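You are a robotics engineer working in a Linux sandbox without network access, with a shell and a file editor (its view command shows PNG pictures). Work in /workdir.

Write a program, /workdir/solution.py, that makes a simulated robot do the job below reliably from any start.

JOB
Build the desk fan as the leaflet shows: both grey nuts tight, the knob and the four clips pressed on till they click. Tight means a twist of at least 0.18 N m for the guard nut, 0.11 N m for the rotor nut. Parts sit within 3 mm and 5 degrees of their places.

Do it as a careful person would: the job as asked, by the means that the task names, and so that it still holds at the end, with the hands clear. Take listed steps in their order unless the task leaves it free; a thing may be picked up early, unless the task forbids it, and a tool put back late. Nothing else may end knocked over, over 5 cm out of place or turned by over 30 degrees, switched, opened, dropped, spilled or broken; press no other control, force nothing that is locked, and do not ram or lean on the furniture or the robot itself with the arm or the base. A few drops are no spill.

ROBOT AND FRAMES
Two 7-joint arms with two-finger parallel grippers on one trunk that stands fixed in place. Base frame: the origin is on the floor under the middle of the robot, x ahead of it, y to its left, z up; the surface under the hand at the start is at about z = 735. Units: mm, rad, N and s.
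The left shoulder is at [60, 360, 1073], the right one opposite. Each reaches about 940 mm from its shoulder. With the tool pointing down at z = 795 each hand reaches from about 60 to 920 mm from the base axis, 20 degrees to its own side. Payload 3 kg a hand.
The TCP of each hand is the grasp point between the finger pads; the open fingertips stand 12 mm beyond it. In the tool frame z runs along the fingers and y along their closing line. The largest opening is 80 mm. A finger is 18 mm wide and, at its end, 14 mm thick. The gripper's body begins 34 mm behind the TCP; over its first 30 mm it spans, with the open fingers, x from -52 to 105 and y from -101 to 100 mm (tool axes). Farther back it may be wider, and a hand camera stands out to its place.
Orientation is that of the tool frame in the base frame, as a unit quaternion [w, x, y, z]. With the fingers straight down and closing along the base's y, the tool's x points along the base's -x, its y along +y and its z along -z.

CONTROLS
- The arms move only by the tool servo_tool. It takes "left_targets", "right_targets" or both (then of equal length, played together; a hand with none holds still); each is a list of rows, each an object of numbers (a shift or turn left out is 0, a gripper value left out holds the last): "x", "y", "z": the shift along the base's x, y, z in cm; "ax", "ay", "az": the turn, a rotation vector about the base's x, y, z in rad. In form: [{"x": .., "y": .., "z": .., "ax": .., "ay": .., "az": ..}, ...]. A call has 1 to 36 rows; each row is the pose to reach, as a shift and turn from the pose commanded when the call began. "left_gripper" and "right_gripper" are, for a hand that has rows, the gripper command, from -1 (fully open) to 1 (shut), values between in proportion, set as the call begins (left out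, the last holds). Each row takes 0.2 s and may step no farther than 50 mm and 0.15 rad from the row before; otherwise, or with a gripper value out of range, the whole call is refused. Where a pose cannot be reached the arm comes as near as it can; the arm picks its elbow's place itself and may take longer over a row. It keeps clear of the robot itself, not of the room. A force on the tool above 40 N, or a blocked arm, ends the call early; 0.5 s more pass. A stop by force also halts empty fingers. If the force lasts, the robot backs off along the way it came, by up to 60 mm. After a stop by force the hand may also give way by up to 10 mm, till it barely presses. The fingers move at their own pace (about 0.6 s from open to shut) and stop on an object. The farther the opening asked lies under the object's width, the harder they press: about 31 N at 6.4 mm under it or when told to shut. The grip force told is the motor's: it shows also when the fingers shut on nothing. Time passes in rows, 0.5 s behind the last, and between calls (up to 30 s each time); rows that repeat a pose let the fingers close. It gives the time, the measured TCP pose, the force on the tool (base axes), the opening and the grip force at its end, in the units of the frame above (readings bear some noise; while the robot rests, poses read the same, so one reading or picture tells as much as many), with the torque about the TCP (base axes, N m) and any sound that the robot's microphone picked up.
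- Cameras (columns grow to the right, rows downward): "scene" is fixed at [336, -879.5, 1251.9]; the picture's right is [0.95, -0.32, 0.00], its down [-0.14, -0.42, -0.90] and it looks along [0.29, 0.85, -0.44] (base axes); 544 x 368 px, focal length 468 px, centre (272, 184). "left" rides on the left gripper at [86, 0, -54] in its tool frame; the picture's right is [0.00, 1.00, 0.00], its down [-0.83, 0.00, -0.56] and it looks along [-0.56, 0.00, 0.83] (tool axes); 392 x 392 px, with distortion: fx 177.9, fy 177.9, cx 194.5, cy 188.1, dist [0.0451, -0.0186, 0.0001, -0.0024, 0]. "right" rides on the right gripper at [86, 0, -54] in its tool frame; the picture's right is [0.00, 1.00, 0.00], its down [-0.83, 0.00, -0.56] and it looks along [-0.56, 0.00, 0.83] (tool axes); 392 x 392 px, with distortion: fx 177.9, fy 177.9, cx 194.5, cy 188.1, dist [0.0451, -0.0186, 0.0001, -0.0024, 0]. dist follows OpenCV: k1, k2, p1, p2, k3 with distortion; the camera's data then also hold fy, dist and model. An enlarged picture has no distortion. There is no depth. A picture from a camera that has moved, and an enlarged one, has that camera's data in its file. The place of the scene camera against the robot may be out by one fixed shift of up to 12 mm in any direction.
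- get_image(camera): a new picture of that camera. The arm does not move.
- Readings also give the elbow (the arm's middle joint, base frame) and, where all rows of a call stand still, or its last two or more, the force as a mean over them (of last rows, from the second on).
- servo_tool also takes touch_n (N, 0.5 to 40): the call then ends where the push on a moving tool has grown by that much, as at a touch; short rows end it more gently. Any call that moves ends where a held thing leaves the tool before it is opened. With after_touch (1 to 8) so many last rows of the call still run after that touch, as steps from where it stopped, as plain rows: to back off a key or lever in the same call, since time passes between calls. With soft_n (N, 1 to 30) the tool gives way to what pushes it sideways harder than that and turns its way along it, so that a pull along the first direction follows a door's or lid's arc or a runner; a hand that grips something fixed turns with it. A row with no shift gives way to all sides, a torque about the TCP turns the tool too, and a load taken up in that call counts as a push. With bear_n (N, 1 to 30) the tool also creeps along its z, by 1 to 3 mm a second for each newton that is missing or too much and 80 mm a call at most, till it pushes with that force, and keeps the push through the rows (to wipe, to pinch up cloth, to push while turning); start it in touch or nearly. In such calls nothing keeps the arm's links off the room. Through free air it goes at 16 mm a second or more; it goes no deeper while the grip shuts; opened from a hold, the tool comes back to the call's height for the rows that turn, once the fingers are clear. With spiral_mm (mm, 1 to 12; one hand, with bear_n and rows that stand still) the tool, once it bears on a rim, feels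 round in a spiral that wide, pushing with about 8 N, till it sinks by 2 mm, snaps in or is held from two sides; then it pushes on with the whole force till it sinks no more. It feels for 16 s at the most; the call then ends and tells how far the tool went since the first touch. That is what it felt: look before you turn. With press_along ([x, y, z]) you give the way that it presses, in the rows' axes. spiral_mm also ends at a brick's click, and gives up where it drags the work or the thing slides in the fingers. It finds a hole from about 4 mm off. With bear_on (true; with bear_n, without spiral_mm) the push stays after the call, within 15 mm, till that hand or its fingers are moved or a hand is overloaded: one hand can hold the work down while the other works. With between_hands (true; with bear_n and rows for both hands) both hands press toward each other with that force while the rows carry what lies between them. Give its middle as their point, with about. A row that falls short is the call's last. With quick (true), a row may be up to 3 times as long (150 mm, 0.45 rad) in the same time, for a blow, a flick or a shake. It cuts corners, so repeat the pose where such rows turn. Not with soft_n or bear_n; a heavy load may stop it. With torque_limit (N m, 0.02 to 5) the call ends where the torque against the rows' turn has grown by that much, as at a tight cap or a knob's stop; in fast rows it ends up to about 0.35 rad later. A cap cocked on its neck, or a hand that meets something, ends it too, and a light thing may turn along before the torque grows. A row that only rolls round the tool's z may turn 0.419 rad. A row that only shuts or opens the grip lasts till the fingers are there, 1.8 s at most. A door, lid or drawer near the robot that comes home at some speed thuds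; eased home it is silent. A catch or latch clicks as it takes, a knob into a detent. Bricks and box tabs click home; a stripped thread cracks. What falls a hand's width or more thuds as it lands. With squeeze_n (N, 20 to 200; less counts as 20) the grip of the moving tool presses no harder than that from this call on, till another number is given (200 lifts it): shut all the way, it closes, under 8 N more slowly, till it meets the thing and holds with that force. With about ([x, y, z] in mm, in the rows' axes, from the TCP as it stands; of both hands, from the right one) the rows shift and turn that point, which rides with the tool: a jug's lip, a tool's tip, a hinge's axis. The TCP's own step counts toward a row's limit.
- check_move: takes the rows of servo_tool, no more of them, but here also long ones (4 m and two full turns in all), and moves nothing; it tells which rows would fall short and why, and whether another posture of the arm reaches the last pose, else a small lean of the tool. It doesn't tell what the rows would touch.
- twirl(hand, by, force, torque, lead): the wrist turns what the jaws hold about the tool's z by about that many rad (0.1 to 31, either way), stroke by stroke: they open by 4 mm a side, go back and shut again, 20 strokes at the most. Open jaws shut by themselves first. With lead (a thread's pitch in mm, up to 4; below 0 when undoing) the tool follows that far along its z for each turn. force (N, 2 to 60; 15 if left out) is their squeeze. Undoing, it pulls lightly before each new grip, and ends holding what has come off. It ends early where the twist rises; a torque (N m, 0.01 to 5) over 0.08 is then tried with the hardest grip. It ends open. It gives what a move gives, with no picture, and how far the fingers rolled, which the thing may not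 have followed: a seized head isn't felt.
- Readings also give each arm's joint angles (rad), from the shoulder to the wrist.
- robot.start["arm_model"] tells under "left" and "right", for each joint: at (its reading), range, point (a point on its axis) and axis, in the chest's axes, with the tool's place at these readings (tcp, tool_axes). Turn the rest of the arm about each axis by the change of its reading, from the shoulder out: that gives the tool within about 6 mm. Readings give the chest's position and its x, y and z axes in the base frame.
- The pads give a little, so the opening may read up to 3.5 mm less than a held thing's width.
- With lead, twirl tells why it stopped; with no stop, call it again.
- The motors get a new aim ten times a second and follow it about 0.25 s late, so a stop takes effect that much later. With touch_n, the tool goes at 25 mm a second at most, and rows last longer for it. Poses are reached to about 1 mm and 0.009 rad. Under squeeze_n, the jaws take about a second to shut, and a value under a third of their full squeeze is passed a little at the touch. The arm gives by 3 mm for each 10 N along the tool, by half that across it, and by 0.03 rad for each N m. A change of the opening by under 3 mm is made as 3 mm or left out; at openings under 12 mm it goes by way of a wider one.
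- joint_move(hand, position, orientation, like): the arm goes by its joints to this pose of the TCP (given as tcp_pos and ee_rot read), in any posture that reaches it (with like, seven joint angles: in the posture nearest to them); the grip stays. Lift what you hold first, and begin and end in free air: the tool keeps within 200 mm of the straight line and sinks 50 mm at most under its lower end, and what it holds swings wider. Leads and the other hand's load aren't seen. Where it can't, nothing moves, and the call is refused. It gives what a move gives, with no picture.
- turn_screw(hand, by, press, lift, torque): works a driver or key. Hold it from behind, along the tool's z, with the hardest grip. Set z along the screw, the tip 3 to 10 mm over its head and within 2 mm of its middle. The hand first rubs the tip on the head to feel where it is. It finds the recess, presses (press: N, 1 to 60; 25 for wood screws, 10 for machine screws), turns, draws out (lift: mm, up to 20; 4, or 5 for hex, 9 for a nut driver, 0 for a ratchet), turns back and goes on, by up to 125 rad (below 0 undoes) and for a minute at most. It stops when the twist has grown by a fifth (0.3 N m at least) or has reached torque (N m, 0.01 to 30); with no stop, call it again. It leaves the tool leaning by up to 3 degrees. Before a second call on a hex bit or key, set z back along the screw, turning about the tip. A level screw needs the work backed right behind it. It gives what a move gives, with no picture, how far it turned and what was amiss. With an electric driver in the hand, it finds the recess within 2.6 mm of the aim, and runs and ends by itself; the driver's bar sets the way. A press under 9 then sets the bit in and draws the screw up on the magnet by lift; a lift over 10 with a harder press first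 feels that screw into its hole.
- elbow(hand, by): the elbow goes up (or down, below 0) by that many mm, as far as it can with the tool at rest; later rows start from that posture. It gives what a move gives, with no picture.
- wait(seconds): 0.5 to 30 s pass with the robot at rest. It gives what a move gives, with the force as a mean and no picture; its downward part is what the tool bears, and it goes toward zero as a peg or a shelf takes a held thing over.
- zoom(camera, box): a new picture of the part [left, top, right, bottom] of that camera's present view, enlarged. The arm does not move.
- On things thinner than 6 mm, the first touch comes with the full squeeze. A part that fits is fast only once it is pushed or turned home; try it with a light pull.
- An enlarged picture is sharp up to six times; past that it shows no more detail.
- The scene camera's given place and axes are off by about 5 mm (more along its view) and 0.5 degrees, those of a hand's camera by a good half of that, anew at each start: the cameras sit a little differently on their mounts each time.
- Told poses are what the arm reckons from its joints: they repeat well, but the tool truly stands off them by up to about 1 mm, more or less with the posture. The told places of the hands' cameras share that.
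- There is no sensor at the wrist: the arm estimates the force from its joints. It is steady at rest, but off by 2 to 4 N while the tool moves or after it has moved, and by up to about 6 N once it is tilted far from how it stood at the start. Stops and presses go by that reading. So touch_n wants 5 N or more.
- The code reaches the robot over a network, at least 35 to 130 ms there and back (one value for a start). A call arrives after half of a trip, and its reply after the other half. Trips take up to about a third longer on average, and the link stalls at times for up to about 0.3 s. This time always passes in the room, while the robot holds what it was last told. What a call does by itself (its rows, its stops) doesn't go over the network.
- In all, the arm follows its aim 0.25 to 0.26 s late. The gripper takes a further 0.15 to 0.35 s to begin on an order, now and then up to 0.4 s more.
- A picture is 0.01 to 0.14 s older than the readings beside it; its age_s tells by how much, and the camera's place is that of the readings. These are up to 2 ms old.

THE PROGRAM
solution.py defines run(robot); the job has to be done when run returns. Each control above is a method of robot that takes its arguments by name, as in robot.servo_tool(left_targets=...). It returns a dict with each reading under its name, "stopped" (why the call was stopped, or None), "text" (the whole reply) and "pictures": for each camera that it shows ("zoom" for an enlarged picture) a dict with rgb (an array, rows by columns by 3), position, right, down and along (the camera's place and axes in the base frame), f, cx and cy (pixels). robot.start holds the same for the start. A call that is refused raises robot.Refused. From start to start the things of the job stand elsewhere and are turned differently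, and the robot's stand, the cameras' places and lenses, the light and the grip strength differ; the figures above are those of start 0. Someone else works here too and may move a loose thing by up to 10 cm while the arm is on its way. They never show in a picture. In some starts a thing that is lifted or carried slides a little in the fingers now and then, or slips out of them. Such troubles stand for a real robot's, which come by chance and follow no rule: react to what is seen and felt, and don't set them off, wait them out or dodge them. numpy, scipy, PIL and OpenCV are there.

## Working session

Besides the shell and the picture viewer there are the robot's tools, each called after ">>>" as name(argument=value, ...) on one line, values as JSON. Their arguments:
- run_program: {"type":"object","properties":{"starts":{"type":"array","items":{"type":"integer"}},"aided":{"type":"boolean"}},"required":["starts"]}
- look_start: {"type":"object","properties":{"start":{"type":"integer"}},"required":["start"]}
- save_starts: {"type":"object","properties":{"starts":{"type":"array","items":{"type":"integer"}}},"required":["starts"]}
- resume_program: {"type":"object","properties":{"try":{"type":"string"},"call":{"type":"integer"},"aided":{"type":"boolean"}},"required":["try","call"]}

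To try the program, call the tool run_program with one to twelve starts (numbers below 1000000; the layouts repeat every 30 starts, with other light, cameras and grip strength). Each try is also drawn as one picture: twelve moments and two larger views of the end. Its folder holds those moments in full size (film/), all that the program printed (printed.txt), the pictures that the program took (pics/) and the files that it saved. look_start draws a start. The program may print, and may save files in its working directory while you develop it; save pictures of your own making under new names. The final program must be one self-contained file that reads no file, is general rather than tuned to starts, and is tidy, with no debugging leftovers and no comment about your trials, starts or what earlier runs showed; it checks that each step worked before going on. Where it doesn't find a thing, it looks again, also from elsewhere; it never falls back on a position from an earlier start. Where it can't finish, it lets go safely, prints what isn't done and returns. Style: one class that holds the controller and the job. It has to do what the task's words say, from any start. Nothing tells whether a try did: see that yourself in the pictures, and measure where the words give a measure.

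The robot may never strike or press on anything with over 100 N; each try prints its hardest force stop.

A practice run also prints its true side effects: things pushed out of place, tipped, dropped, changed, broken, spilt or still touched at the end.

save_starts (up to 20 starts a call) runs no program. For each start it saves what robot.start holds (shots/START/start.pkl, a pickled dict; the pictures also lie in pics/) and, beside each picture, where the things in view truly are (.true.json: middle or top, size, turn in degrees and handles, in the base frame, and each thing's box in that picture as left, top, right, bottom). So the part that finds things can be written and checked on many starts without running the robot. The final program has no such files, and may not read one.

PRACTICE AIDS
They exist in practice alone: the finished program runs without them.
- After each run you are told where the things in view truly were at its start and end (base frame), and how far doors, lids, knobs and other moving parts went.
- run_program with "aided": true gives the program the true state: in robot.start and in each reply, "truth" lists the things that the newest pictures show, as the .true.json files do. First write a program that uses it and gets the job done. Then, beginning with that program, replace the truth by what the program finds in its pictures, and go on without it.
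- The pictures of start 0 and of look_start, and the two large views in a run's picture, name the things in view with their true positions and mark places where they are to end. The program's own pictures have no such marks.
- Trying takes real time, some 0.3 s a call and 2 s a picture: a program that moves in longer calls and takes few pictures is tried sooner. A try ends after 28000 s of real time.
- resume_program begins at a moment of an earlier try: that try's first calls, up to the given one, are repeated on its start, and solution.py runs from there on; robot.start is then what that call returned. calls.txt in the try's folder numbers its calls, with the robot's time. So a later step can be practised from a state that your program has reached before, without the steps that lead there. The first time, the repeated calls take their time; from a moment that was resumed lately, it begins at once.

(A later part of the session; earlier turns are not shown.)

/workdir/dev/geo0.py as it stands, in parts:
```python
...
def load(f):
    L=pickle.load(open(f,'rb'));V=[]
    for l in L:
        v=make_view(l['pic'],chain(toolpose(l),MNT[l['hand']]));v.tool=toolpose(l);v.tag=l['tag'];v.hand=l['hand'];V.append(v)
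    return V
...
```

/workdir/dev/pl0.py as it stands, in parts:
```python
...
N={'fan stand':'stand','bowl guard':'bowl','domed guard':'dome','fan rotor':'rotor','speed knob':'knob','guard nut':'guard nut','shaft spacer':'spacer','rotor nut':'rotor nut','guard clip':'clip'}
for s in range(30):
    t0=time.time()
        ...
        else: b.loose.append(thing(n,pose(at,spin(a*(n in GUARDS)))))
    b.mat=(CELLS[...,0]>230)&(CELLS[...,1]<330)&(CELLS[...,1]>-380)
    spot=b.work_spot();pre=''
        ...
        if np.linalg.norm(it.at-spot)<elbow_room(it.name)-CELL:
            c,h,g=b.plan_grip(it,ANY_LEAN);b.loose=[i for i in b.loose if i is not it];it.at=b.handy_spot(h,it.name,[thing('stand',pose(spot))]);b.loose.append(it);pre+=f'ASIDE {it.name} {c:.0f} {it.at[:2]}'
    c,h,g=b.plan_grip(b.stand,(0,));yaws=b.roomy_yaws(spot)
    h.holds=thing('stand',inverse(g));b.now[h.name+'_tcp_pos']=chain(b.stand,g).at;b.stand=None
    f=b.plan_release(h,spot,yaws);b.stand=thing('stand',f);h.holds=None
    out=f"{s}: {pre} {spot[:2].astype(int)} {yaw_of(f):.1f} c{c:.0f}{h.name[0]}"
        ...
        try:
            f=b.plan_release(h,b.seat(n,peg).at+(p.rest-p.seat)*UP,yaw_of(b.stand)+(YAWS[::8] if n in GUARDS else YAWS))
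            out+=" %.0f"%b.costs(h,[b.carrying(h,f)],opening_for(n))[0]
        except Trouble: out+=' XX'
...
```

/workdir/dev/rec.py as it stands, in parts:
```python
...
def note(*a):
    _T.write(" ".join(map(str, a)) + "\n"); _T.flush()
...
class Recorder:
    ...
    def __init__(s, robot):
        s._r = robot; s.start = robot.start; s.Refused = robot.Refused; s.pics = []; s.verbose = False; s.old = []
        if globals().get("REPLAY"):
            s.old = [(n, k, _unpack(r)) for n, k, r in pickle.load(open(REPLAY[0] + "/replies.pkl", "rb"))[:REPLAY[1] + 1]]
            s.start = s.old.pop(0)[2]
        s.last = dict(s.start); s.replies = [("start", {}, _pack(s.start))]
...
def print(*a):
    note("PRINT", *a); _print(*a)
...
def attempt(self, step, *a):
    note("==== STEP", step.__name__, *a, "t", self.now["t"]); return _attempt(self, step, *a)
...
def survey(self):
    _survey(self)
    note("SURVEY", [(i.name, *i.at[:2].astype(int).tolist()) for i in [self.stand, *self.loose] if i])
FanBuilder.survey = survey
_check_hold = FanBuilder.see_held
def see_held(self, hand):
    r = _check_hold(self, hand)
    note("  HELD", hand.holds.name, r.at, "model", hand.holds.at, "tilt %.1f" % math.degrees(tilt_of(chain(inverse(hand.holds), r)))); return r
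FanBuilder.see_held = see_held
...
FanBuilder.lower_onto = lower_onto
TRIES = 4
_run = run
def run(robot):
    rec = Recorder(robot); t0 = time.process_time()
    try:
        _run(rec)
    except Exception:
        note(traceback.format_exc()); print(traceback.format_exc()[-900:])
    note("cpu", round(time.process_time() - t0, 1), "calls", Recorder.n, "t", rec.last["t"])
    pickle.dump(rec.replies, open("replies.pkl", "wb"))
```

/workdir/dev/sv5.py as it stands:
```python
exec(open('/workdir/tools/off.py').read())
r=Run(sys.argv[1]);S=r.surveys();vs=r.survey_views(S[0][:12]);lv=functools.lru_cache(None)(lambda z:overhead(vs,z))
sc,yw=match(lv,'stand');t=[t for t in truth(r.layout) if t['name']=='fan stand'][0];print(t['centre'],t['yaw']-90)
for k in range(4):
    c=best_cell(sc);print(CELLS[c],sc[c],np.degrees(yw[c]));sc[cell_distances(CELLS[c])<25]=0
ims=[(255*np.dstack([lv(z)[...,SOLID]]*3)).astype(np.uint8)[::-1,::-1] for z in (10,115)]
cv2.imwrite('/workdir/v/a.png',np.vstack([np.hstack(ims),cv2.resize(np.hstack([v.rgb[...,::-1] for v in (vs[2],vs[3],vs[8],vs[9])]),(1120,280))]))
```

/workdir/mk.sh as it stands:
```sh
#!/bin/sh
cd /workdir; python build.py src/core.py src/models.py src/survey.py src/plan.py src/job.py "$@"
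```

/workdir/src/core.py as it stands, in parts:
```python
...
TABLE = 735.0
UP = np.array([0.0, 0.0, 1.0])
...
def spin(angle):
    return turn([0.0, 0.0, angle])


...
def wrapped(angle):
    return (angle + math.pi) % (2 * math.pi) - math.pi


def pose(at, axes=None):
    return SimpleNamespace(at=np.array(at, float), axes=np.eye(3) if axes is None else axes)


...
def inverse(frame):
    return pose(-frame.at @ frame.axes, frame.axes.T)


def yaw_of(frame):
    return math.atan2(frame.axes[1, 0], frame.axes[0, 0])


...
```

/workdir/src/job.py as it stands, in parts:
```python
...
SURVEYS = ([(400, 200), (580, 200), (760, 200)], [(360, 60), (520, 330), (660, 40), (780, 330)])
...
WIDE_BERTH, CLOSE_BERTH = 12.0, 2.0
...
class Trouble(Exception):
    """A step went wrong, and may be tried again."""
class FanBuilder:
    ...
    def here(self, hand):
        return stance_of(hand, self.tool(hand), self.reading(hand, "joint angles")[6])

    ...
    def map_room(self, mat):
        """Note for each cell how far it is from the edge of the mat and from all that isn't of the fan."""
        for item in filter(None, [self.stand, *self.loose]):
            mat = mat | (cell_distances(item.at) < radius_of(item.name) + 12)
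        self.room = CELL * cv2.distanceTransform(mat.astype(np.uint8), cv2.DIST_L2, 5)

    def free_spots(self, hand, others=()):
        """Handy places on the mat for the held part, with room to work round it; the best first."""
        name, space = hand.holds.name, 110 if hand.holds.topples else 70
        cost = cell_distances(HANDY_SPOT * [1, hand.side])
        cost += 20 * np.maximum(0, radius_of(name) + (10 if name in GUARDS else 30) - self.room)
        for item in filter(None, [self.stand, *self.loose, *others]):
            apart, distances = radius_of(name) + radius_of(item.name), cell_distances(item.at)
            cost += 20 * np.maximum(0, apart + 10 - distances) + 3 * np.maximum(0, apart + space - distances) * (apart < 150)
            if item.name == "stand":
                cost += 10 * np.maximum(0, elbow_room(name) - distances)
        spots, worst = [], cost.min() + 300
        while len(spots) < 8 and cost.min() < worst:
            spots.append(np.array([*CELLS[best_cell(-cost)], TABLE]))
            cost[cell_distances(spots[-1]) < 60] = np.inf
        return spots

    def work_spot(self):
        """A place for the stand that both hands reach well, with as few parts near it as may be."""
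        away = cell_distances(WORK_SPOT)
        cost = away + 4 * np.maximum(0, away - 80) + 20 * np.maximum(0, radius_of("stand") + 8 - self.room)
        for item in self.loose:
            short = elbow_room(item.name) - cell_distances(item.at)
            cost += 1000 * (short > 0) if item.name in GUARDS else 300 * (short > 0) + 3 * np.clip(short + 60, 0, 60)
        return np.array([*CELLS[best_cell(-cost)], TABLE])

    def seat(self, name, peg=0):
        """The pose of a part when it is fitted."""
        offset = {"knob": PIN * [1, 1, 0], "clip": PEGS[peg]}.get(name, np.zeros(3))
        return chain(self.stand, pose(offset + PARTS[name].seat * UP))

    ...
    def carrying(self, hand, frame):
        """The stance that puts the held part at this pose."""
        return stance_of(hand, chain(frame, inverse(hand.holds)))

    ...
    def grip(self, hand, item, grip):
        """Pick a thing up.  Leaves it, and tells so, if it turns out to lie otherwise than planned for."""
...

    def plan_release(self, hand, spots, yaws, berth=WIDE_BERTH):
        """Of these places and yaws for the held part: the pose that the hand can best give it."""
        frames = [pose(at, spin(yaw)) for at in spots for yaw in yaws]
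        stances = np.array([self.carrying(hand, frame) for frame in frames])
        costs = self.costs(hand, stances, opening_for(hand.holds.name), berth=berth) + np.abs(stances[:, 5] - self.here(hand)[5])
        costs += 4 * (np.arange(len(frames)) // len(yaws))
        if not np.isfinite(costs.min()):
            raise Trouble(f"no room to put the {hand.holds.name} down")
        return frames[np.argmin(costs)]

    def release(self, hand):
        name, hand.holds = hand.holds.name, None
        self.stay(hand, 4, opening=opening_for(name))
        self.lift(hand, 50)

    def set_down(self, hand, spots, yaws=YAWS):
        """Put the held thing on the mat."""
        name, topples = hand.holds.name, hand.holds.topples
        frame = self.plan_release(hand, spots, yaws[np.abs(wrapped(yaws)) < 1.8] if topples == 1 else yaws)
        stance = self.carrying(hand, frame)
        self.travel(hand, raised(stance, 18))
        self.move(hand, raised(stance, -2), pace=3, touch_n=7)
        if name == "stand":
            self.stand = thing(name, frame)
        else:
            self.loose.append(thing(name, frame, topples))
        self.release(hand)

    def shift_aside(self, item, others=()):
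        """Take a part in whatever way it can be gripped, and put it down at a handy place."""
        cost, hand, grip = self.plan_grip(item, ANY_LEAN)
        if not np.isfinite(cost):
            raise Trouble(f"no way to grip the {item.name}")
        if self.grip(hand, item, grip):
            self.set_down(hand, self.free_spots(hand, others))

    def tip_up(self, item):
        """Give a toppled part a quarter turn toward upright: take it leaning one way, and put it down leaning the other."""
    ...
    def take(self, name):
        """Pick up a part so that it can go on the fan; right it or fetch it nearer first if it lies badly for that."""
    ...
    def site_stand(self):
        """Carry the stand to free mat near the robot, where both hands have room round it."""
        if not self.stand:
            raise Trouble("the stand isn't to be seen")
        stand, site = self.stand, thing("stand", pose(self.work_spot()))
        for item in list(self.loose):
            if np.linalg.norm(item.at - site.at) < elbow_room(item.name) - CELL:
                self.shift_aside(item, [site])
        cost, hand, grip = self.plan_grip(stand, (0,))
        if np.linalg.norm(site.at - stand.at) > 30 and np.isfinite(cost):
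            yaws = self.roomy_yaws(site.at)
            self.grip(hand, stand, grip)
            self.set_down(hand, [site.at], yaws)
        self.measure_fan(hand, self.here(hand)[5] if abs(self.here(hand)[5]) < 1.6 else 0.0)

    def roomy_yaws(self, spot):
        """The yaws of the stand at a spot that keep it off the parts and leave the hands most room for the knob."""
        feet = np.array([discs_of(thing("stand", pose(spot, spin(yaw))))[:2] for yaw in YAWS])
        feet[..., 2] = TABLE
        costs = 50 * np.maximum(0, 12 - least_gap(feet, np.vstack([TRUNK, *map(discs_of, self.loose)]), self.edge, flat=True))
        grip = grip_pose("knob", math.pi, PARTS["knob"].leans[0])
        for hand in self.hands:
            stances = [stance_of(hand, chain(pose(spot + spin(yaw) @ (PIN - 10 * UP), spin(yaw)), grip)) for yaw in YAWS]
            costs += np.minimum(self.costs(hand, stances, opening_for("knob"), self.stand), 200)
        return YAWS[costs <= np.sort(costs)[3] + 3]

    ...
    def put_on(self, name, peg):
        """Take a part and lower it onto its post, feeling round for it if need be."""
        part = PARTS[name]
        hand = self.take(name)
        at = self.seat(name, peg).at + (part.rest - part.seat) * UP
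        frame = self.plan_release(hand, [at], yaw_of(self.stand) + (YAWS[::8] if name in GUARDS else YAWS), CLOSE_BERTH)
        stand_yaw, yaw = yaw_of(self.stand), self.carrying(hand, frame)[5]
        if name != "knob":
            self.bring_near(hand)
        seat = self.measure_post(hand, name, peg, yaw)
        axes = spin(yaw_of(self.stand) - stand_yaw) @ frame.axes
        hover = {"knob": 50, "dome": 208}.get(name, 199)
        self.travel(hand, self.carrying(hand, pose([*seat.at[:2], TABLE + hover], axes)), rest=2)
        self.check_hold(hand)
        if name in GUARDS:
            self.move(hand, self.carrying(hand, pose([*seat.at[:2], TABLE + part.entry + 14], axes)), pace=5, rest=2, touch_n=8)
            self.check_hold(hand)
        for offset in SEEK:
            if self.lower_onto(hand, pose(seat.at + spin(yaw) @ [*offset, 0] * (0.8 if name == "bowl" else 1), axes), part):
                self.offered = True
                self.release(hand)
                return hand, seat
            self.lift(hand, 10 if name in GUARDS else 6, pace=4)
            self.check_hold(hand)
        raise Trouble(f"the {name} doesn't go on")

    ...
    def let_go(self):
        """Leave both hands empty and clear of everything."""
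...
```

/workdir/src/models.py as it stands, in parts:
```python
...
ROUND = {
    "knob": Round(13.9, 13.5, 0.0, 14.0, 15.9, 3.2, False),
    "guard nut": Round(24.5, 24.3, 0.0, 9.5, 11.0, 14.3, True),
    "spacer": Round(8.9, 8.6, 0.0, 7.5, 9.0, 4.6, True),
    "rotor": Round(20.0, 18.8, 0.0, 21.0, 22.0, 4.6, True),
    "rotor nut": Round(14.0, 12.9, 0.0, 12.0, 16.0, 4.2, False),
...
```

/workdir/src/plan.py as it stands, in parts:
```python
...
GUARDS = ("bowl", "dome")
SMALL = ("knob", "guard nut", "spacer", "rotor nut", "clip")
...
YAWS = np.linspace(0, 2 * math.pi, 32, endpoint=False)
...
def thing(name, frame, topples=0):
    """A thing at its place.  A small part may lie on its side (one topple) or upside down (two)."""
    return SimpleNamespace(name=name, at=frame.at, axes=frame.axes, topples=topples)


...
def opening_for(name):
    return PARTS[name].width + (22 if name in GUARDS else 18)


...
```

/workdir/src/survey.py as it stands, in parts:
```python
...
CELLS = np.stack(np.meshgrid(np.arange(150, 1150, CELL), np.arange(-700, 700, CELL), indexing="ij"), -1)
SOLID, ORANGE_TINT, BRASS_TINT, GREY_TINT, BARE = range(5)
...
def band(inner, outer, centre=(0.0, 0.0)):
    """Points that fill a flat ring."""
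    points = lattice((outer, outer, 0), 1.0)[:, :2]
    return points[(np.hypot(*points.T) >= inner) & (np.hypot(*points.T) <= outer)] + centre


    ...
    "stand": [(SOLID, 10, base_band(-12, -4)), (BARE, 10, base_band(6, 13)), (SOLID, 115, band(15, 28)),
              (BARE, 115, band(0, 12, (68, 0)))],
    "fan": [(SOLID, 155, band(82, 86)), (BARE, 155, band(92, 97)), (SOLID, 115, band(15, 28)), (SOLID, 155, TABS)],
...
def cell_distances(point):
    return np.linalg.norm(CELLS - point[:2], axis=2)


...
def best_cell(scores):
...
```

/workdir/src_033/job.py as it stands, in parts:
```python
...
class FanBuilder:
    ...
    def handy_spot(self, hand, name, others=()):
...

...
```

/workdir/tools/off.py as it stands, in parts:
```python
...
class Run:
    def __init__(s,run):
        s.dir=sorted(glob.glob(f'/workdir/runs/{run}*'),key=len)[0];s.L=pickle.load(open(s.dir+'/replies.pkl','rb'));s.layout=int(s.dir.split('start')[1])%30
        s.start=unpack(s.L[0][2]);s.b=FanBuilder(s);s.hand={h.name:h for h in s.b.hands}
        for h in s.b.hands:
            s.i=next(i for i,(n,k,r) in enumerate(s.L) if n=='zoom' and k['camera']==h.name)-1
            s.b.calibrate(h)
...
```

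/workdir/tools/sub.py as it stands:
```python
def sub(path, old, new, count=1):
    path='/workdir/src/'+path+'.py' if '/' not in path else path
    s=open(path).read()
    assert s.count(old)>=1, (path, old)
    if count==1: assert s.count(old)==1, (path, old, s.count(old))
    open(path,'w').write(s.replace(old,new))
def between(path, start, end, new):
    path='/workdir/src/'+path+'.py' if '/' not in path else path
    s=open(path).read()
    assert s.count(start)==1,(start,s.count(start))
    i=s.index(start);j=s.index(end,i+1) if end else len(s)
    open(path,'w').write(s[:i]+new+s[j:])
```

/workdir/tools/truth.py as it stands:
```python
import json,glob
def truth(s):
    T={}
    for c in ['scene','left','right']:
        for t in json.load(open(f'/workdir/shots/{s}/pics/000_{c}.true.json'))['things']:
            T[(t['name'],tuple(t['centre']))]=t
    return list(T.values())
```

View /workdir/v/a.png

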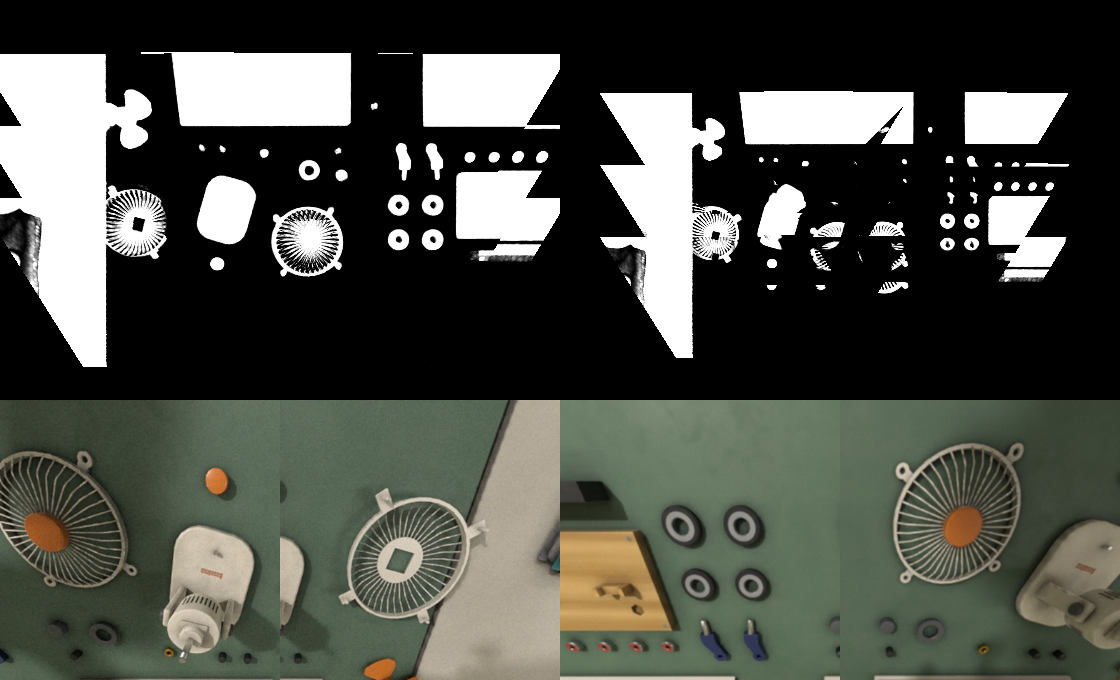

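```bash
cd /workdir && python - <<'E'
exec(open('tools/sub.py').read())
sub('survey','''(BARE, 115, band(0, 12, (68, 0)))],''','''(SOLID, 140, band(0, 14)), (SOLID, 165, band(0, 3))],''')
E
for r in 033_start16 033_start10; do python dev/sv5.py $r; done
python - <<'E'
import re
s=open('/workdir/dev/pl0.py').read()
s=s.replace("b.mat=(CELLS[...,0]>230)&(CELLS[...,1]<330)&(CELLS[...,1]>-380)","b.map_room((CELLS[...,0]>230)&(CELLS[...,1]<330)&(CELLS[...,1]>-380))")
s=s.replace("it.at=b.handy_spot(h,it.name,[thing('stand',pose(spot))]);b.loose.append(it)","h.holds=thing(it.name,inverse(g));it.at=b.plan_release(h,b.free_spots(h,[thing('stand',pose(spot))]),YAWS).at;h.holds=None;b.loose.append(it)")
s=s.replace("b.plan_release(h,spot,yaws)","b.plan_release(h,[spot],yaws)").replace("b.plan_release(h,b.seat(n,peg).at+(p.rest-p.seat)*UP,yaw_of(b.stand)+(YAWS[::8] if n in GUARDS else YAWS))","b.plan_release(h,[b.seat(n,peg).at+(p.rest-p.seat)*UP],yaw_of(b.stand)+(YAWS[::8] if n in GUARDS else YAWS),2)").replace("[b.carrying(h,f)],opening_for(n))","[b.carrying(h,f)],opening_for(n),berth=2)")
s=s.replace("for s in range(30):","for s in map(int,sys.argv[1:]) if sys.argv[1:] else range(30):")
open('/workdir/dev/pl0.py','w').write(s)
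E
python dev/pl0.py
```

```text
[623.0, 133.0, 826.0] -196.0
[600. 140.] 0.99961305 343.77467707849394
[645.  127.5] 0.9949276 166.15776058793875
[615. 160.] 0.6282801 315.12678732195275
[642.5 152.5] 0.56582457 194.80565034447991
[638.0, -86.0, 826.0] -177.0
[665. -85.] 0.92396903 183.34649444186346
[615. -95.] 0.61552143 11.459155902616466
[ 617.5 -135. ] 0.5012088 91.67324722093173
[ 637.5 -120. ] 0.49948242 57.29577951308232
0:  [370 -70] -1.0 c3r|kb r32 35|bl l3 11|gt r3 40|sr r3 49|rr l3 4|rt r3 0|de r3 1|cp r3 7|cp r3 30|cp r7 10|cp r9 11 4s
1:  [347 -92] .8 c4r|kb l29 37|bl l3 11|gt r7 40|sr l3 54|rr l15 5|rt r4 0|de r3 1|cp r3 29|cp r6 32|cp r20/.15 16|cp l30/.30 26 3s
2:  [410 -22] -.8 c4r|kb r17 35|bl l3 9|gt r5 40|sr l13 50|rr l13 1|rt l3 1|de r3 1|cp r3 7|cp r3 32|cp r12 7|cp r29/.30 25 3s
3:  [420   0] .8 c3l|kb l29 35|bl l3 9|gt r11 40|sr l3 49|rr l19/.15 6|rt r21/.15 6|de r3 1|cp r3 33|cp r3 7|cp r3 6|cp r9/.15 15 3s
4:  [420   0] -.8 c3r|kb l26 41|bl l3 9|gt r3 40|sr l21/.15 53|rr Fl29/.30 0|rt r3 0|de r3 1|cp r3 7|cp r3 33|cp r10 7|cp r15 6 3s
5:  [420   0] -.8 c4r|kb r24 35|bl l3 9|gt l4 40|sr l9 49|rr l7 0|rt r7 0|de r3 1|cp r3 7|cp r3 33|cp l9/.15 12|cp r9 6 3s
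6:  [420   0] .8 c3l|kb l32 35|bl l3 9|gt r3 40|sr r7 49|rr l12 0|rt r9 0|de r3 1|cp r3 33|cp r3 7|cp r3 6|cp r24/.15 14 3s
7:  [412   5] -.8 c6r|kb l22 41|bl l3 9|gt r3 40|sr l3 49|rr l4 0|rt r3 0|de r3 1|cp r3 7|cp r3 33|cp r3 8|cp Fr36/.45 6 3sTraceback (most recent call last):
  File "/workdir/dev/pl0.py", line 21, in <module>
    f=b.plan_release(h,[spot],yaws);b.stand=thing('stand',f);h.holds=None
  File "<string>", line 1266, in plan_release
Trouble: no room to put the stand down
```

```bash
cd /workdir && python - <<'E'
exec(open('tools/sub.py').read())
between('job','    def plan_release(','    def release(','''    def plan_release(self, hand, choices, berth=WIDE_BERTH):
        """Of these choices (cost, pose) for the held part: the pose that the hand can best give it."""
        stances = np.array([self.carrying(hand, frame) for _, frame in choices])
        costs = self.costs(hand, stances, opening_for(hand.holds.name), berth=berth)
        costs += np.abs(stances[:, 5] - self.here(hand)[5]) + [cost for cost, _ in choices]
        if not np.isfinite(costs.min()):
            raise Trouble(f"no room to put the {hand.holds.name} down")
        return choices[np.argmin(costs)][1]

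''')
sub('job','''    def set_down(self, hand, spots, yaws=YAWS):''','''    def set_down(self, hand, choices):''')
sub('job','''self.plan_release(hand, spots, yaws[np.abs(wrapped(yaws)) < 1.8] if topples == 1 else yaws)''','''self.plan_release(hand, choices)''')
between('job','        spots, worst = [], cost.min()','    def work_spot','''        choices, yaws = [], YAWS[np.abs(wrapped(YAWS)) < 1.8] if hand.holds.topples == 1 else YAWS
        for _ in range(8):
            cell = best_cell(-cost)
            choices += [(0.1 * cost[cell], pose([*CELLS[cell], TABLE], spin(yaw))) for yaw in yaws]
            cost[cell_distances(CELLS[cell]) < 60] = np.inf
        return choices

''')
sub('job','''"""Handy places on the mat for the held part, with room to work round it; the best first."""''','''"""Handy places on the mat for the held part, with room to work round it, as choices (cost, pose)."""''')
sub('job','''            yaws = self.roomy_yaws(site.at)
            self.grip(hand, stand, grip)
            self.set_down(hand, [site.at], yaws)''','''            choices = self.stand_choices(site.at)
            self.grip(hand, stand, grip)
            self.set_down(hand, choices)''')
sub('job','''    def roomy_yaws(self, spot):
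        """The yaws of the stand at a spot that keep it off the parts and leave the hands most room for the knob."""''','''    def stand_choices(self, spot):
        """The stand's poses at a spot, with costs for crowding the parts and for leaving the hands no room at the knob."""''')
sub('job','''        return YAWS[costs <= np.sort(costs)[3] + 3]''','''        return [(2 * cost, pose(spot, spin(yaw))) for cost, yaw in zip(costs, YAWS)]''')
sub('job','''        frame = self.plan_release(hand, [at], yaw_of(self.stand) + (YAWS[::8] if name in GUARDS else YAWS), CLOSE_BERTH)
''','''        yaws = yaw_of(self.stand) + (YAWS[::8] if name in GUARDS else YAWS)
        frame = self.plan_release(hand, [(0.0, pose(at, spin(yaw))) for yaw in yaws], CLOSE_BERTH)
''')
s=open('/workdir/dev/pl0.py').read()
s=s.replace("b.plan_release(h,b.free_spots(h,[thing('stand',pose(spot))]),YAWS)","b.plan_release(h,b.free_spots(h,[thing('stand',pose(spot))]))")
s=s.replace("yaws=b.roomy_yaws(spot)","yaws=b.stand_choices(spot)").replace("b.plan_release(h,[spot],yaws)","b.plan_release(h,yaws)")
s=s.replace("[b.seat(n,peg).at+(p.rest-p.seat)*UP],yaw_of(b.stand)+(YAWS[::8] if n in GUARDS else YAWS),2)","[(0,pose(b.seat(n,peg).at+(p.rest-p.seat)*UP,spin(y))) for y in yaw_of(b.stand)+(YAWS[::8] if n in GUARDS else YAWS)],2)")
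open('/workdir/dev/pl0.py','w').write(s)
E
python dev/pl0.py $(seq 7 29) | sed -E 's/\|(bl|gt|sr|rr|rt|de|cp) [lr][0-9] [0-9]+//g'
```

```text
7:  [412   5] -.8 c6r|kb l22 41|cp Fr36/.45 6 4s
8:  [420   0] -.8 c3l|kb l35 41|gt r13 40|rt r9/.15 6|cp r15 6 3s
9:  [347 -35] .6 c3l|kb l21 35|gt r12 40|cp l15/.30 23 3s
10:  [395 165] 1.0 c3r|kb r27 57|sr l9/.15 53|rr l20/.15 6 3s
11:  [395  50] 1.0 c3l|kb l21 35|cp r9/.15 11|cp r19/.15 18 3s
12:  [420   0] -.8 c5r|kb l16 41|sr l15 49|rr l11 0|rt l23/.15 6|cp r12 7|cp l14 33 3s
13:  [377  15] -.8 c6r|kb r14 35|gt r14 41|sr r32/.30 48|rr l12 0|rt r30/.30 13|cp r27/.30 25 3s
14:  [420   0] -.8 c4r|kb r33 35|gt r12 40|rr Fl55/.60 0|rt l13 0|cp Fl53/.60 33 4s
15:  [420   0] .8 c4l|kb l30 35|sr l10 49|rr l22/.15 6|cp r10 6|cp l15 7 3s
16:  [367   0] 1.0 c3l|kb l15 35|sr l15 49|rr l19/.15 6|cp r32/.30 21 3s
17:  [347 -70] .8 c4l|kb r36 38|cp l23/.15 22|cp l30/.30 25 3s
18:  [420   0] -.8 c4l|kb l35 41|gt l10 40|sr r19/.15 53|rt r12 0|cp l12 6|cp r13 7|cp Fr37/.45 6 3s
19:  [412 -47] -1.4 c3r|kb l15 63|gt l14 42|rt r21/.15 6|cp l21/.15 20 3s
20:  [370 -62] .8 c6l|kb l15 35|rr l11 3|cp r23/.15 14 3s
21:  [ 350 -105] -.8 c3r|kb l34 46|sr r13 49|cp r15/.30 27 3s
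22:  [420   0] -.8 c4l|kb l14 41|rr l12 0|cp r9/.15 15|cp r20/.15 11 3s
23:  [347  65] -.8 c5r|kb l16 38|gt l15 40|cp r11 36|cp r12 32|cp r30/.30 20 3s
24:  [347 -32] .6 c8l|kb l22 35|sr r20/.15 53|rt l21/.15 8|cp l15/.30 27|cp Fl35/.45 10 3s
25:  [347  32] -.6 c24r|kb r15 35|gt r14 42|rr Flinf 0|cp l21/.15 17 3s
26:  [420   0] -.8 c5r|kb r19 35|gt l20/.15 47|sr l15 49|cp r21/.15 11 3s
27:  [365 -37] .8 c5r|kb l26 35|rr l23/.15 8|rt r10 0|cp l9/.15 16 3s
28:  [402 -40] -.8 c4r|kb r15 35|rr l14 2|rt r14 0 3s
29:  [420   0] -1.4 c4l|kb l17 61|rt l23/.15 6|cp r11 13|cp r21/.15 11 3s
```

```bash
cd /workdir && python - <<'E'
s=open('dev/rec.py').read()
s=s.replace('''    pickle.dump(rec.replies, open("replies.pkl", "wb"))''','''    blob = pickle.dumps(rec.replies)
    for k in range(0, len(blob), 30000000): open(f"replies.{k // 30000000}", "wb").write(blob[k:k + 30000000])''')
s=s.replace('''for n, k, r in pickle.load(open(REPLAY[0] + "/replies.pkl", "rb"))[:REPLAY[1] + 1]]''','''for n, k, r in pickle.loads(b"".join(open(f, "rb").read() for f in sorted(__import__("glob").glob(REPLAY[0] + "/replies.*"))))[:REPLAY[1] + 1]]''')
s=s.replace("TRIES = 4\n","TRIES = 5\n")
s=s.replace('''note("SURVEY", [(i.name, *i.at[:2].astype(int).tolist()) for i in [self.stand, *self.loose] if i])''','''note("SURVEY", [(i.name, *i.at[:2].astype(int).tolist()) for i in [self.stand, *self.loose] if i])
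_accept = FanBuilder.accept
def accept(self, item, seen):
    if seen.topples or item.topples: note("  SEEN", item.name, "topples", item.topples, "->", seen.topples, "yaw %.2f" % yaw_of(seen), "support %.2f" % seen.support)
    return _accept(self, item, seen)
FanBuilder.accept = accept''')
open('dev/rec.py','w').write(s)
s=open('tools/off.py').read()
s=s.replace("pickle.load(open(s.dir+'/replies.pkl','rb'))","pickle.loads(b''.join(open(f,'rb').read() for f in sorted(glob.glob(s.dir+'/replies.*'))))")
open('tools/off.py','w').write(s)
E
cat > dev/t1.py <<'E'

# experiment: topple parts on purpose, then right them
def build(self):
    global bore_shows
    real_bore = bore_shows
    self.attempt(self.prepare)
    def nearest(name):
        return min((i for i in self.loose if i.name == name), key=lambda i: (-i.topples, i.at[0]))
    def force(name):
        global bore_shows
        item = nearest(name)
        first = not item.topples
        bore_shows = lambda *a: first
        if first: item.topples = 2
        old = ROUND[name]; ROUND[name] = old._replace(through=False)
        try:
            for _ in range(3):
                n = item.topples
                self.tip_up(item)
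                item = nearest(name)
                if item.topples < n: break
        finally:
            bore_shows = real_bore; ROUND[name] = old
    def snap():
        keep = self.loose, self.stand
        global SURVEYS
        old = SURVEYS; SURVEYS = old[:1]
        self.survey(); SURVEYS = old
        self.loose, self.stand = keep
    def far():
        self.shift_aside(max((i for i in self.loose if i.name in SMALL), key=lambda i: math.hypot(i.at[0] - 60, abs(i.at[1]) - 360)))
    def right(name):
        others = [i for i in self.loose if i.name == name and not i.topples] if name == "clip" and any(i.topples for i in self.loose if i.name == name) else []
        for i in others: i.name = "spacer"
        try: hand = self.take(name)
        finally:
            for i in others: i.name = name
        self.set_down(hand, self.free_spots(hand))
    def once(f, *a):
        note("==== EXP", f.__name__, *a)
        try: f(*a)
        except Trouble as t:
            print("trouble", f.__name__, *a, t)
            try: self.let_go()
            except Trouble as t: print("let_go", t)
    once(far)
    for name in ("rotor nut", "clip", "knob", "spacer"): once(force, name)
    once(snap)
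    once(right, "spacer")
    for name in ("rotor nut", "clip", "knob"):
        once(force, name)
        item = nearest(name)
    flipped = [self.loose[-k] for k in (1, 2, 3)]
    once(snap)
    for i in flipped:
        if i.name == "clip": i.topples = i.topples or 2
    for name in ("rotor nut", "clip", "knob"): once(right, name)
FanBuilder.build = build
E
./mk.sh dev/rec.py dev/t1.py; cat build.py | head -30
```

```text
built
import sys,glob
files=[a for a in sys.argv[1:] if ':' not in a]
t='\n\n'.join(open('/workdir/'+f).read().rstrip('\n')+'\n' for f in files)
for a in sys.argv[1:]:
    if ':' in a:
        r,n=a.split(':');t+=f"REPLAY=({glob.glob('/workdir/runs/'+r+'*')[0]!r},{n})\n"
compile(t,'s','exec');open('/workdir/solution.py','w').write(t);print('built')
```

>>> run_program(starts=[7,14,18,24], aided=true)

```text
start 7: the program ran to its end; ended at 503 s after 303 calls; force stops 0; side effects: none; picture: runs/034_start7/film.png
truly, at the start (base frame, mm): fan stand middle [630.0, -4.0, 826.0], turned -96.0 degrees; bowl guard middle [542.0, 200.0, 760.0], turned 33.0 degrees; shaft spacer middle [713.0, 147.0, 739.0], turned -123.0 degrees; fan rotor middle [773.0, 312.0, 746.0], turned 81.0 degrees; domed guard middle [520.0, -262.0, 758.0], turned 0.0 degrees; speed knob middle [566.0, -115.0, 743.0], turned 54.0 degrees; guard nut middle [715.0, -185.0, 741.0], turned -104.0 degrees; rotor nut middle [673.0, -305.0, 743.0], turned 52.0 degrees; guard clip middle [703.0, -360.0, 744.0], turned -21.0 degrees; guard clip middle [895.0, -259.0, 744.0], turned 89.0 degrees; guard clip middle [682.0, -114.0, 744.0], turned 139.0 degrees; guard clip middle [696.0, -255.0, 744.0], turned -123.0 degrees; suitcase wheel middle [550.0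, -399.0, 741.0], turned -90.0 degrees; suitcase wheel middle [636.0, -399.0, 741.0], turned -90.0 degrees; suitcase wheel middle [550.0, -485.0, 741.0], turned -90.0 degrees; suitcase wheel middle [636.0, -485.0, 741.0], turned -90.0 degrees
truly, at the end (base frame, mm): fan stand middle [630.0, -4.0, 826.0], turned -96.0 degrees; bowl guard middle [542.0, 200.0, 760.0], turned 33.0 degrees; shaft spacer middle [783.0, -323.0, 739.0], turned -99.0 degrees; fan rotor middle [773.0, 312.0, 746.0], turned 81.0 degrees; domed guard middle [520.0, -262.0, 758.0], turned 0.0 degrees; speed knob middle [485.0, -493.0, 749.0], turned 12.0 degrees; guard nut middle [715.0, -185.0, 741.0], turned -104.0 degrees; rotor nut middle [420.0, -51.0, 749.0], turned 11.0 degrees; guard clip middle [703.0, -360.0, 744.0], turned -21.0 degrees; guard clip middle [895.0, -259.0, 744.0], turned 89.0 degrees; guard clip middle [614.0, -106.0, 744.0], turned 131.0 degrees; guard clip middle [696.0, -255.0, 744.0], turned -123.0 degrees; suitcase wheel middle [550.0, -485.0, 741.0], turned -90.0 degrees; suitcase wheel middle [550.0, -399.0, 741.0], turned -90.0 degrees; suitcase wheel middle [636.0, -485.0, 741.0], turned -90.0 degrees; castor rail middle [508.0, -675.0, 756.0], turned -90.0 degrees
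trouble far no way to grip the clip
trouble force clip the clip isn't where it was
trouble force rotor nut the rotor nut isn't where it was
trouble force clip the clip isn't where it was
trouble right rotor nut the rotor nut isn't where it was
trouble right clip the clip isn't where it was
trouble right knob no way to grip the knob

start 14: the program ran to its end; ended at 341 s after 183 calls; force stops 0; side effects: none; picture: runs/034_start14/film.png
truly, at the start (base frame, mm): fan stand middle [662.0, -64.0, 826.0], turned -89.0 degrees; bowl guard middle [569.0, 176.0, 760.0], turned -76.0 degrees; shaft spacer middle [715.0, 49.0, 739.0], turned -111.0 degrees; fan rotor middle [912.0, 185.0, 746.0], turned -93.0 degrees; domed guard middle [538.0, -258.0, 758.0], turned -80.0 degrees; speed knob middle [790.0, -83.0, 743.0], turned 55.0 degrees; guard nut middle [792.0, -151.0, 741.0], turned 179.0 degrees; rotor nut middle [778.0, 86.0, 743.0], turned 65.0 degrees; guard clip middle [846.0, 22.0, 744.0], turned 104.0 degrees; guard clip middle [732.0, -248.0, 744.0], turned 99.0 degrees; guard clip middle [720.0, -186.0, 744.0], turned 112.0 degrees; guard clip middle [801.0, -278.0, 744.0], turned 14.0 degrees; suitcase wheel middle [600.0, -449.0, 741.0], turned -90.0 degrees; suitcase wheel middle [686.0, -449.0, 741.0], turned -90.0 degrees; suitcase wheel middle [600.0, -535.0, 741.0], turned -90.0 degrees; suitcase wheel middle [686.0, -535.0, 741.0], turned -90.0 degrees
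truly, at the end (base frame, mm): 
trouble far no way to grip the clip
trouble force knob no way to grip the knob
trouble force knob no way to grip the knob
trouble right rotor nut the rotor nut isn't where it was
trouble right clip the clip isn't where it was
trouble right knob no way to grip the knob

start 18: the program ran to its end; ended at 283 s after 158 calls; force stops 0; side effects: none; picture: runs/034_start18/film.png
truly, at the start (base frame, mm): fan stand middle [516.0, 15.0, 826.0], turned -103.0 degrees; bowl guard middle [508.0, 237.0, 760.0], turned 56.0 degrees; shaft spacer middle [770.0, -26.0, 739.0], turned -22.0 degrees; fan rotor middle [777.0, 315.0, 746.0], turned -6.0 degrees; domed guard middle [615.0, -203.0, 758.0], turned -9.0 degrees; speed knob middle [802.0, 71.0, 743.0], turned -180.0 degrees; guard nut middle [780.0, 154.0, 741.0], turned -81.0 degrees; rotor nut middle [813.0, -249.0, 743.0], turned -56.0 degrees; guard clip middle [771.0, -75.0, 744.0], turned -175.0 degrees; guard clip middle [847.0, -51.0, 744.0], turned -81.0 degrees; guard clip middle [744.0, 20.0, 744.0], turned -47.0 degrees; guard clip middle [748.0, -188.0, 744.0], turned -159.0 degrees; suitcase wheel middle [600.0, -349.0, 741.0], turned -90.0 degrees; folded teal t-shirt middle [558.0, 620.0, 766.0], turned -89.0 degrees; suitcase wheel middle [686.0, -349.0, 741.0], turned -90.0 degrees; folded grey t-shirt middle [550.0, 612.0, 745.0], turned -91.0 degrees
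truly, at the end (base frame, mm): fan stand middle [516.0, 15.0, 826.0], turned -103.0 degrees; bowl guard middle [508.0, 237.0, 760.0], turned 56.0 degrees; shaft spacer middle [534.0, -418.0, 744.0], turned -167.0 degrees; fan rotor middle [777.0, 315.0, 746.0], turned -6.0 degrees; domed guard middle [615.0, -203.0, 758.0], turned -9.0 degrees; speed knob middle [323.0, 98.0, 749.0], turned -79.0 degrees; guard nut middle [780.0, 154.0, 741.0], turned -81.0 degrees; rotor nut middle [463.0, -319.0, 743.0], turned 44.0 degrees; guard clip middle [771.0, -75.0, 744.0], turned -175.0 degrees; guard clip middle [393.0, -164.0, 743.0], turned -12.0 degrees; guard clip middle [744.0, 20.0, 744.0], turned -47.0 degrees; guard clip middle [748.0, -188.0, 744.0], turned -159.0 degrees; brush tray middle [357.0, 615.0, 744.0], turned -90.0 degrees; folded teal t-shirt middle [558.0, 620.0, 766.0], turned -89.0 degrees; folded grey t-shirt middle [550.0, 612.0, 745.0], turned -91.0 degrees; suitcase wheel middle [600.0, -349.0, 741.0], turned -90.0 degrees
trouble right spacer the fingers met something beside the spacer
trouble force rotor nut a pose was out of reach
trouble force clip a pose was out of reach
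trouble force knob a pose was out of reach
let_go a pose was out of reach
trouble snap a pose was out of reach
let_go a pose was out of reach
trouble right rotor nut a pose was out of reach
let_go a pose was out of reach
trouble right clip a pose was out of reach
trouble right knob a pose was out of reach
let_go a pose was out of reach

start 24: the program ran to its end; ended at 454 s after 257 calls; force stops 0; side effects: none; picture: runs/034_start24/film.png
truly, at the start (base frame, mm): fan stand middle [667.0, 5.0, 826.0], turned -84.0 degrees; bowl guard middle [574.0, 212.0, 760.0], turned -97.0 degrees; shaft spacer middle [803.0, -88.0, 739.0], turned 32.0 degrees; fan rotor middle [782.0, 284.0, 746.0], turned -159.0 degrees; domed guard middle [573.0, -202.0, 758.0], turned -93.0 degrees; speed knob middle [750.0, 125.0, 743.0], turned -74.0 degrees; guard nut middle [746.0, -127.0, 741.0], turned -90.0 degrees; rotor nut middle [798.0, 65.0, 743.0], turned 100.0 degrees; guard clip middle [540.0, 0.0, 744.0], turned -40.0 degrees; guard clip middle [664.0, -327.0, 744.0], turned -141.0 degrees; guard clip middle [850.0, 75.0, 744.0], turned 50.0 degrees; guard clip middle [789.0, -189.0, 744.0], turned -119.0 degrees; suitcase wheel middle [600.0, -399.0, 741.0], turned -90.0 degrees; suitcase wheel middle [600.0, -485.0, 741.0], turned -90.0 degrees; suitcase wheel middle [686.0, -399.0, 741.0], turned -90.0 degrees; suitcase wheel middle [686.0, -485.0, 741.0], turned -90.0 degrees
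truly, at the end (base frame, mm): fan stand middle [667.0, 5.0, 826.0], turned -84.0 degrees; bowl guard middle [574.0, 212.0, 760.0], turned -97.0 degrees; shaft spacer middle [749.0, -268.0, 739.0], turned -34.0 degrees; fan rotor middle [782.0, 284.0, 746.0], turned -159.0 degrees; domed guard middle [573.0, -202.0, 758.0], turned -93.0 degrees; speed knob middle [534.0, -391.0, 743.0], turned 64.0 degrees; guard nut middle [746.0, -127.0, 741.0], turned -90.0 degrees; rotor nut middle [798.0, 65.0, 743.0], turned 100.0 degrees; guard clip middle [747.0, -356.0, 743.0], turned 168.0 degrees; guard clip middle [664.0, -327.0, 744.0], turned -141.0 degrees; guard clip middle [850.0, 75.0, 744.0], turned 50.0 degrees; guard clip middle [789.0, -189.0, 744.0], turned -119.0 degrees; suitcase wheel middle [600.0, -399.0, 741.0], turned -90.0 degrees; suitcase wheel middle [600.0, -485.0, 741.0], turned -90.0 degrees; suitcase wheel middle [686.0, -399.0, 741.0], turned -90.0 degrees; suitcase wheel middle [686.0, -485.0, 741.0], turned -90.0 degrees
trouble far no way to grip the clip
trouble force rotor nut no way to grip the rotor nut
trouble force rotor nut no way to grip the rotor nut
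trouble right rotor nut no way to grip the rotor nut
```

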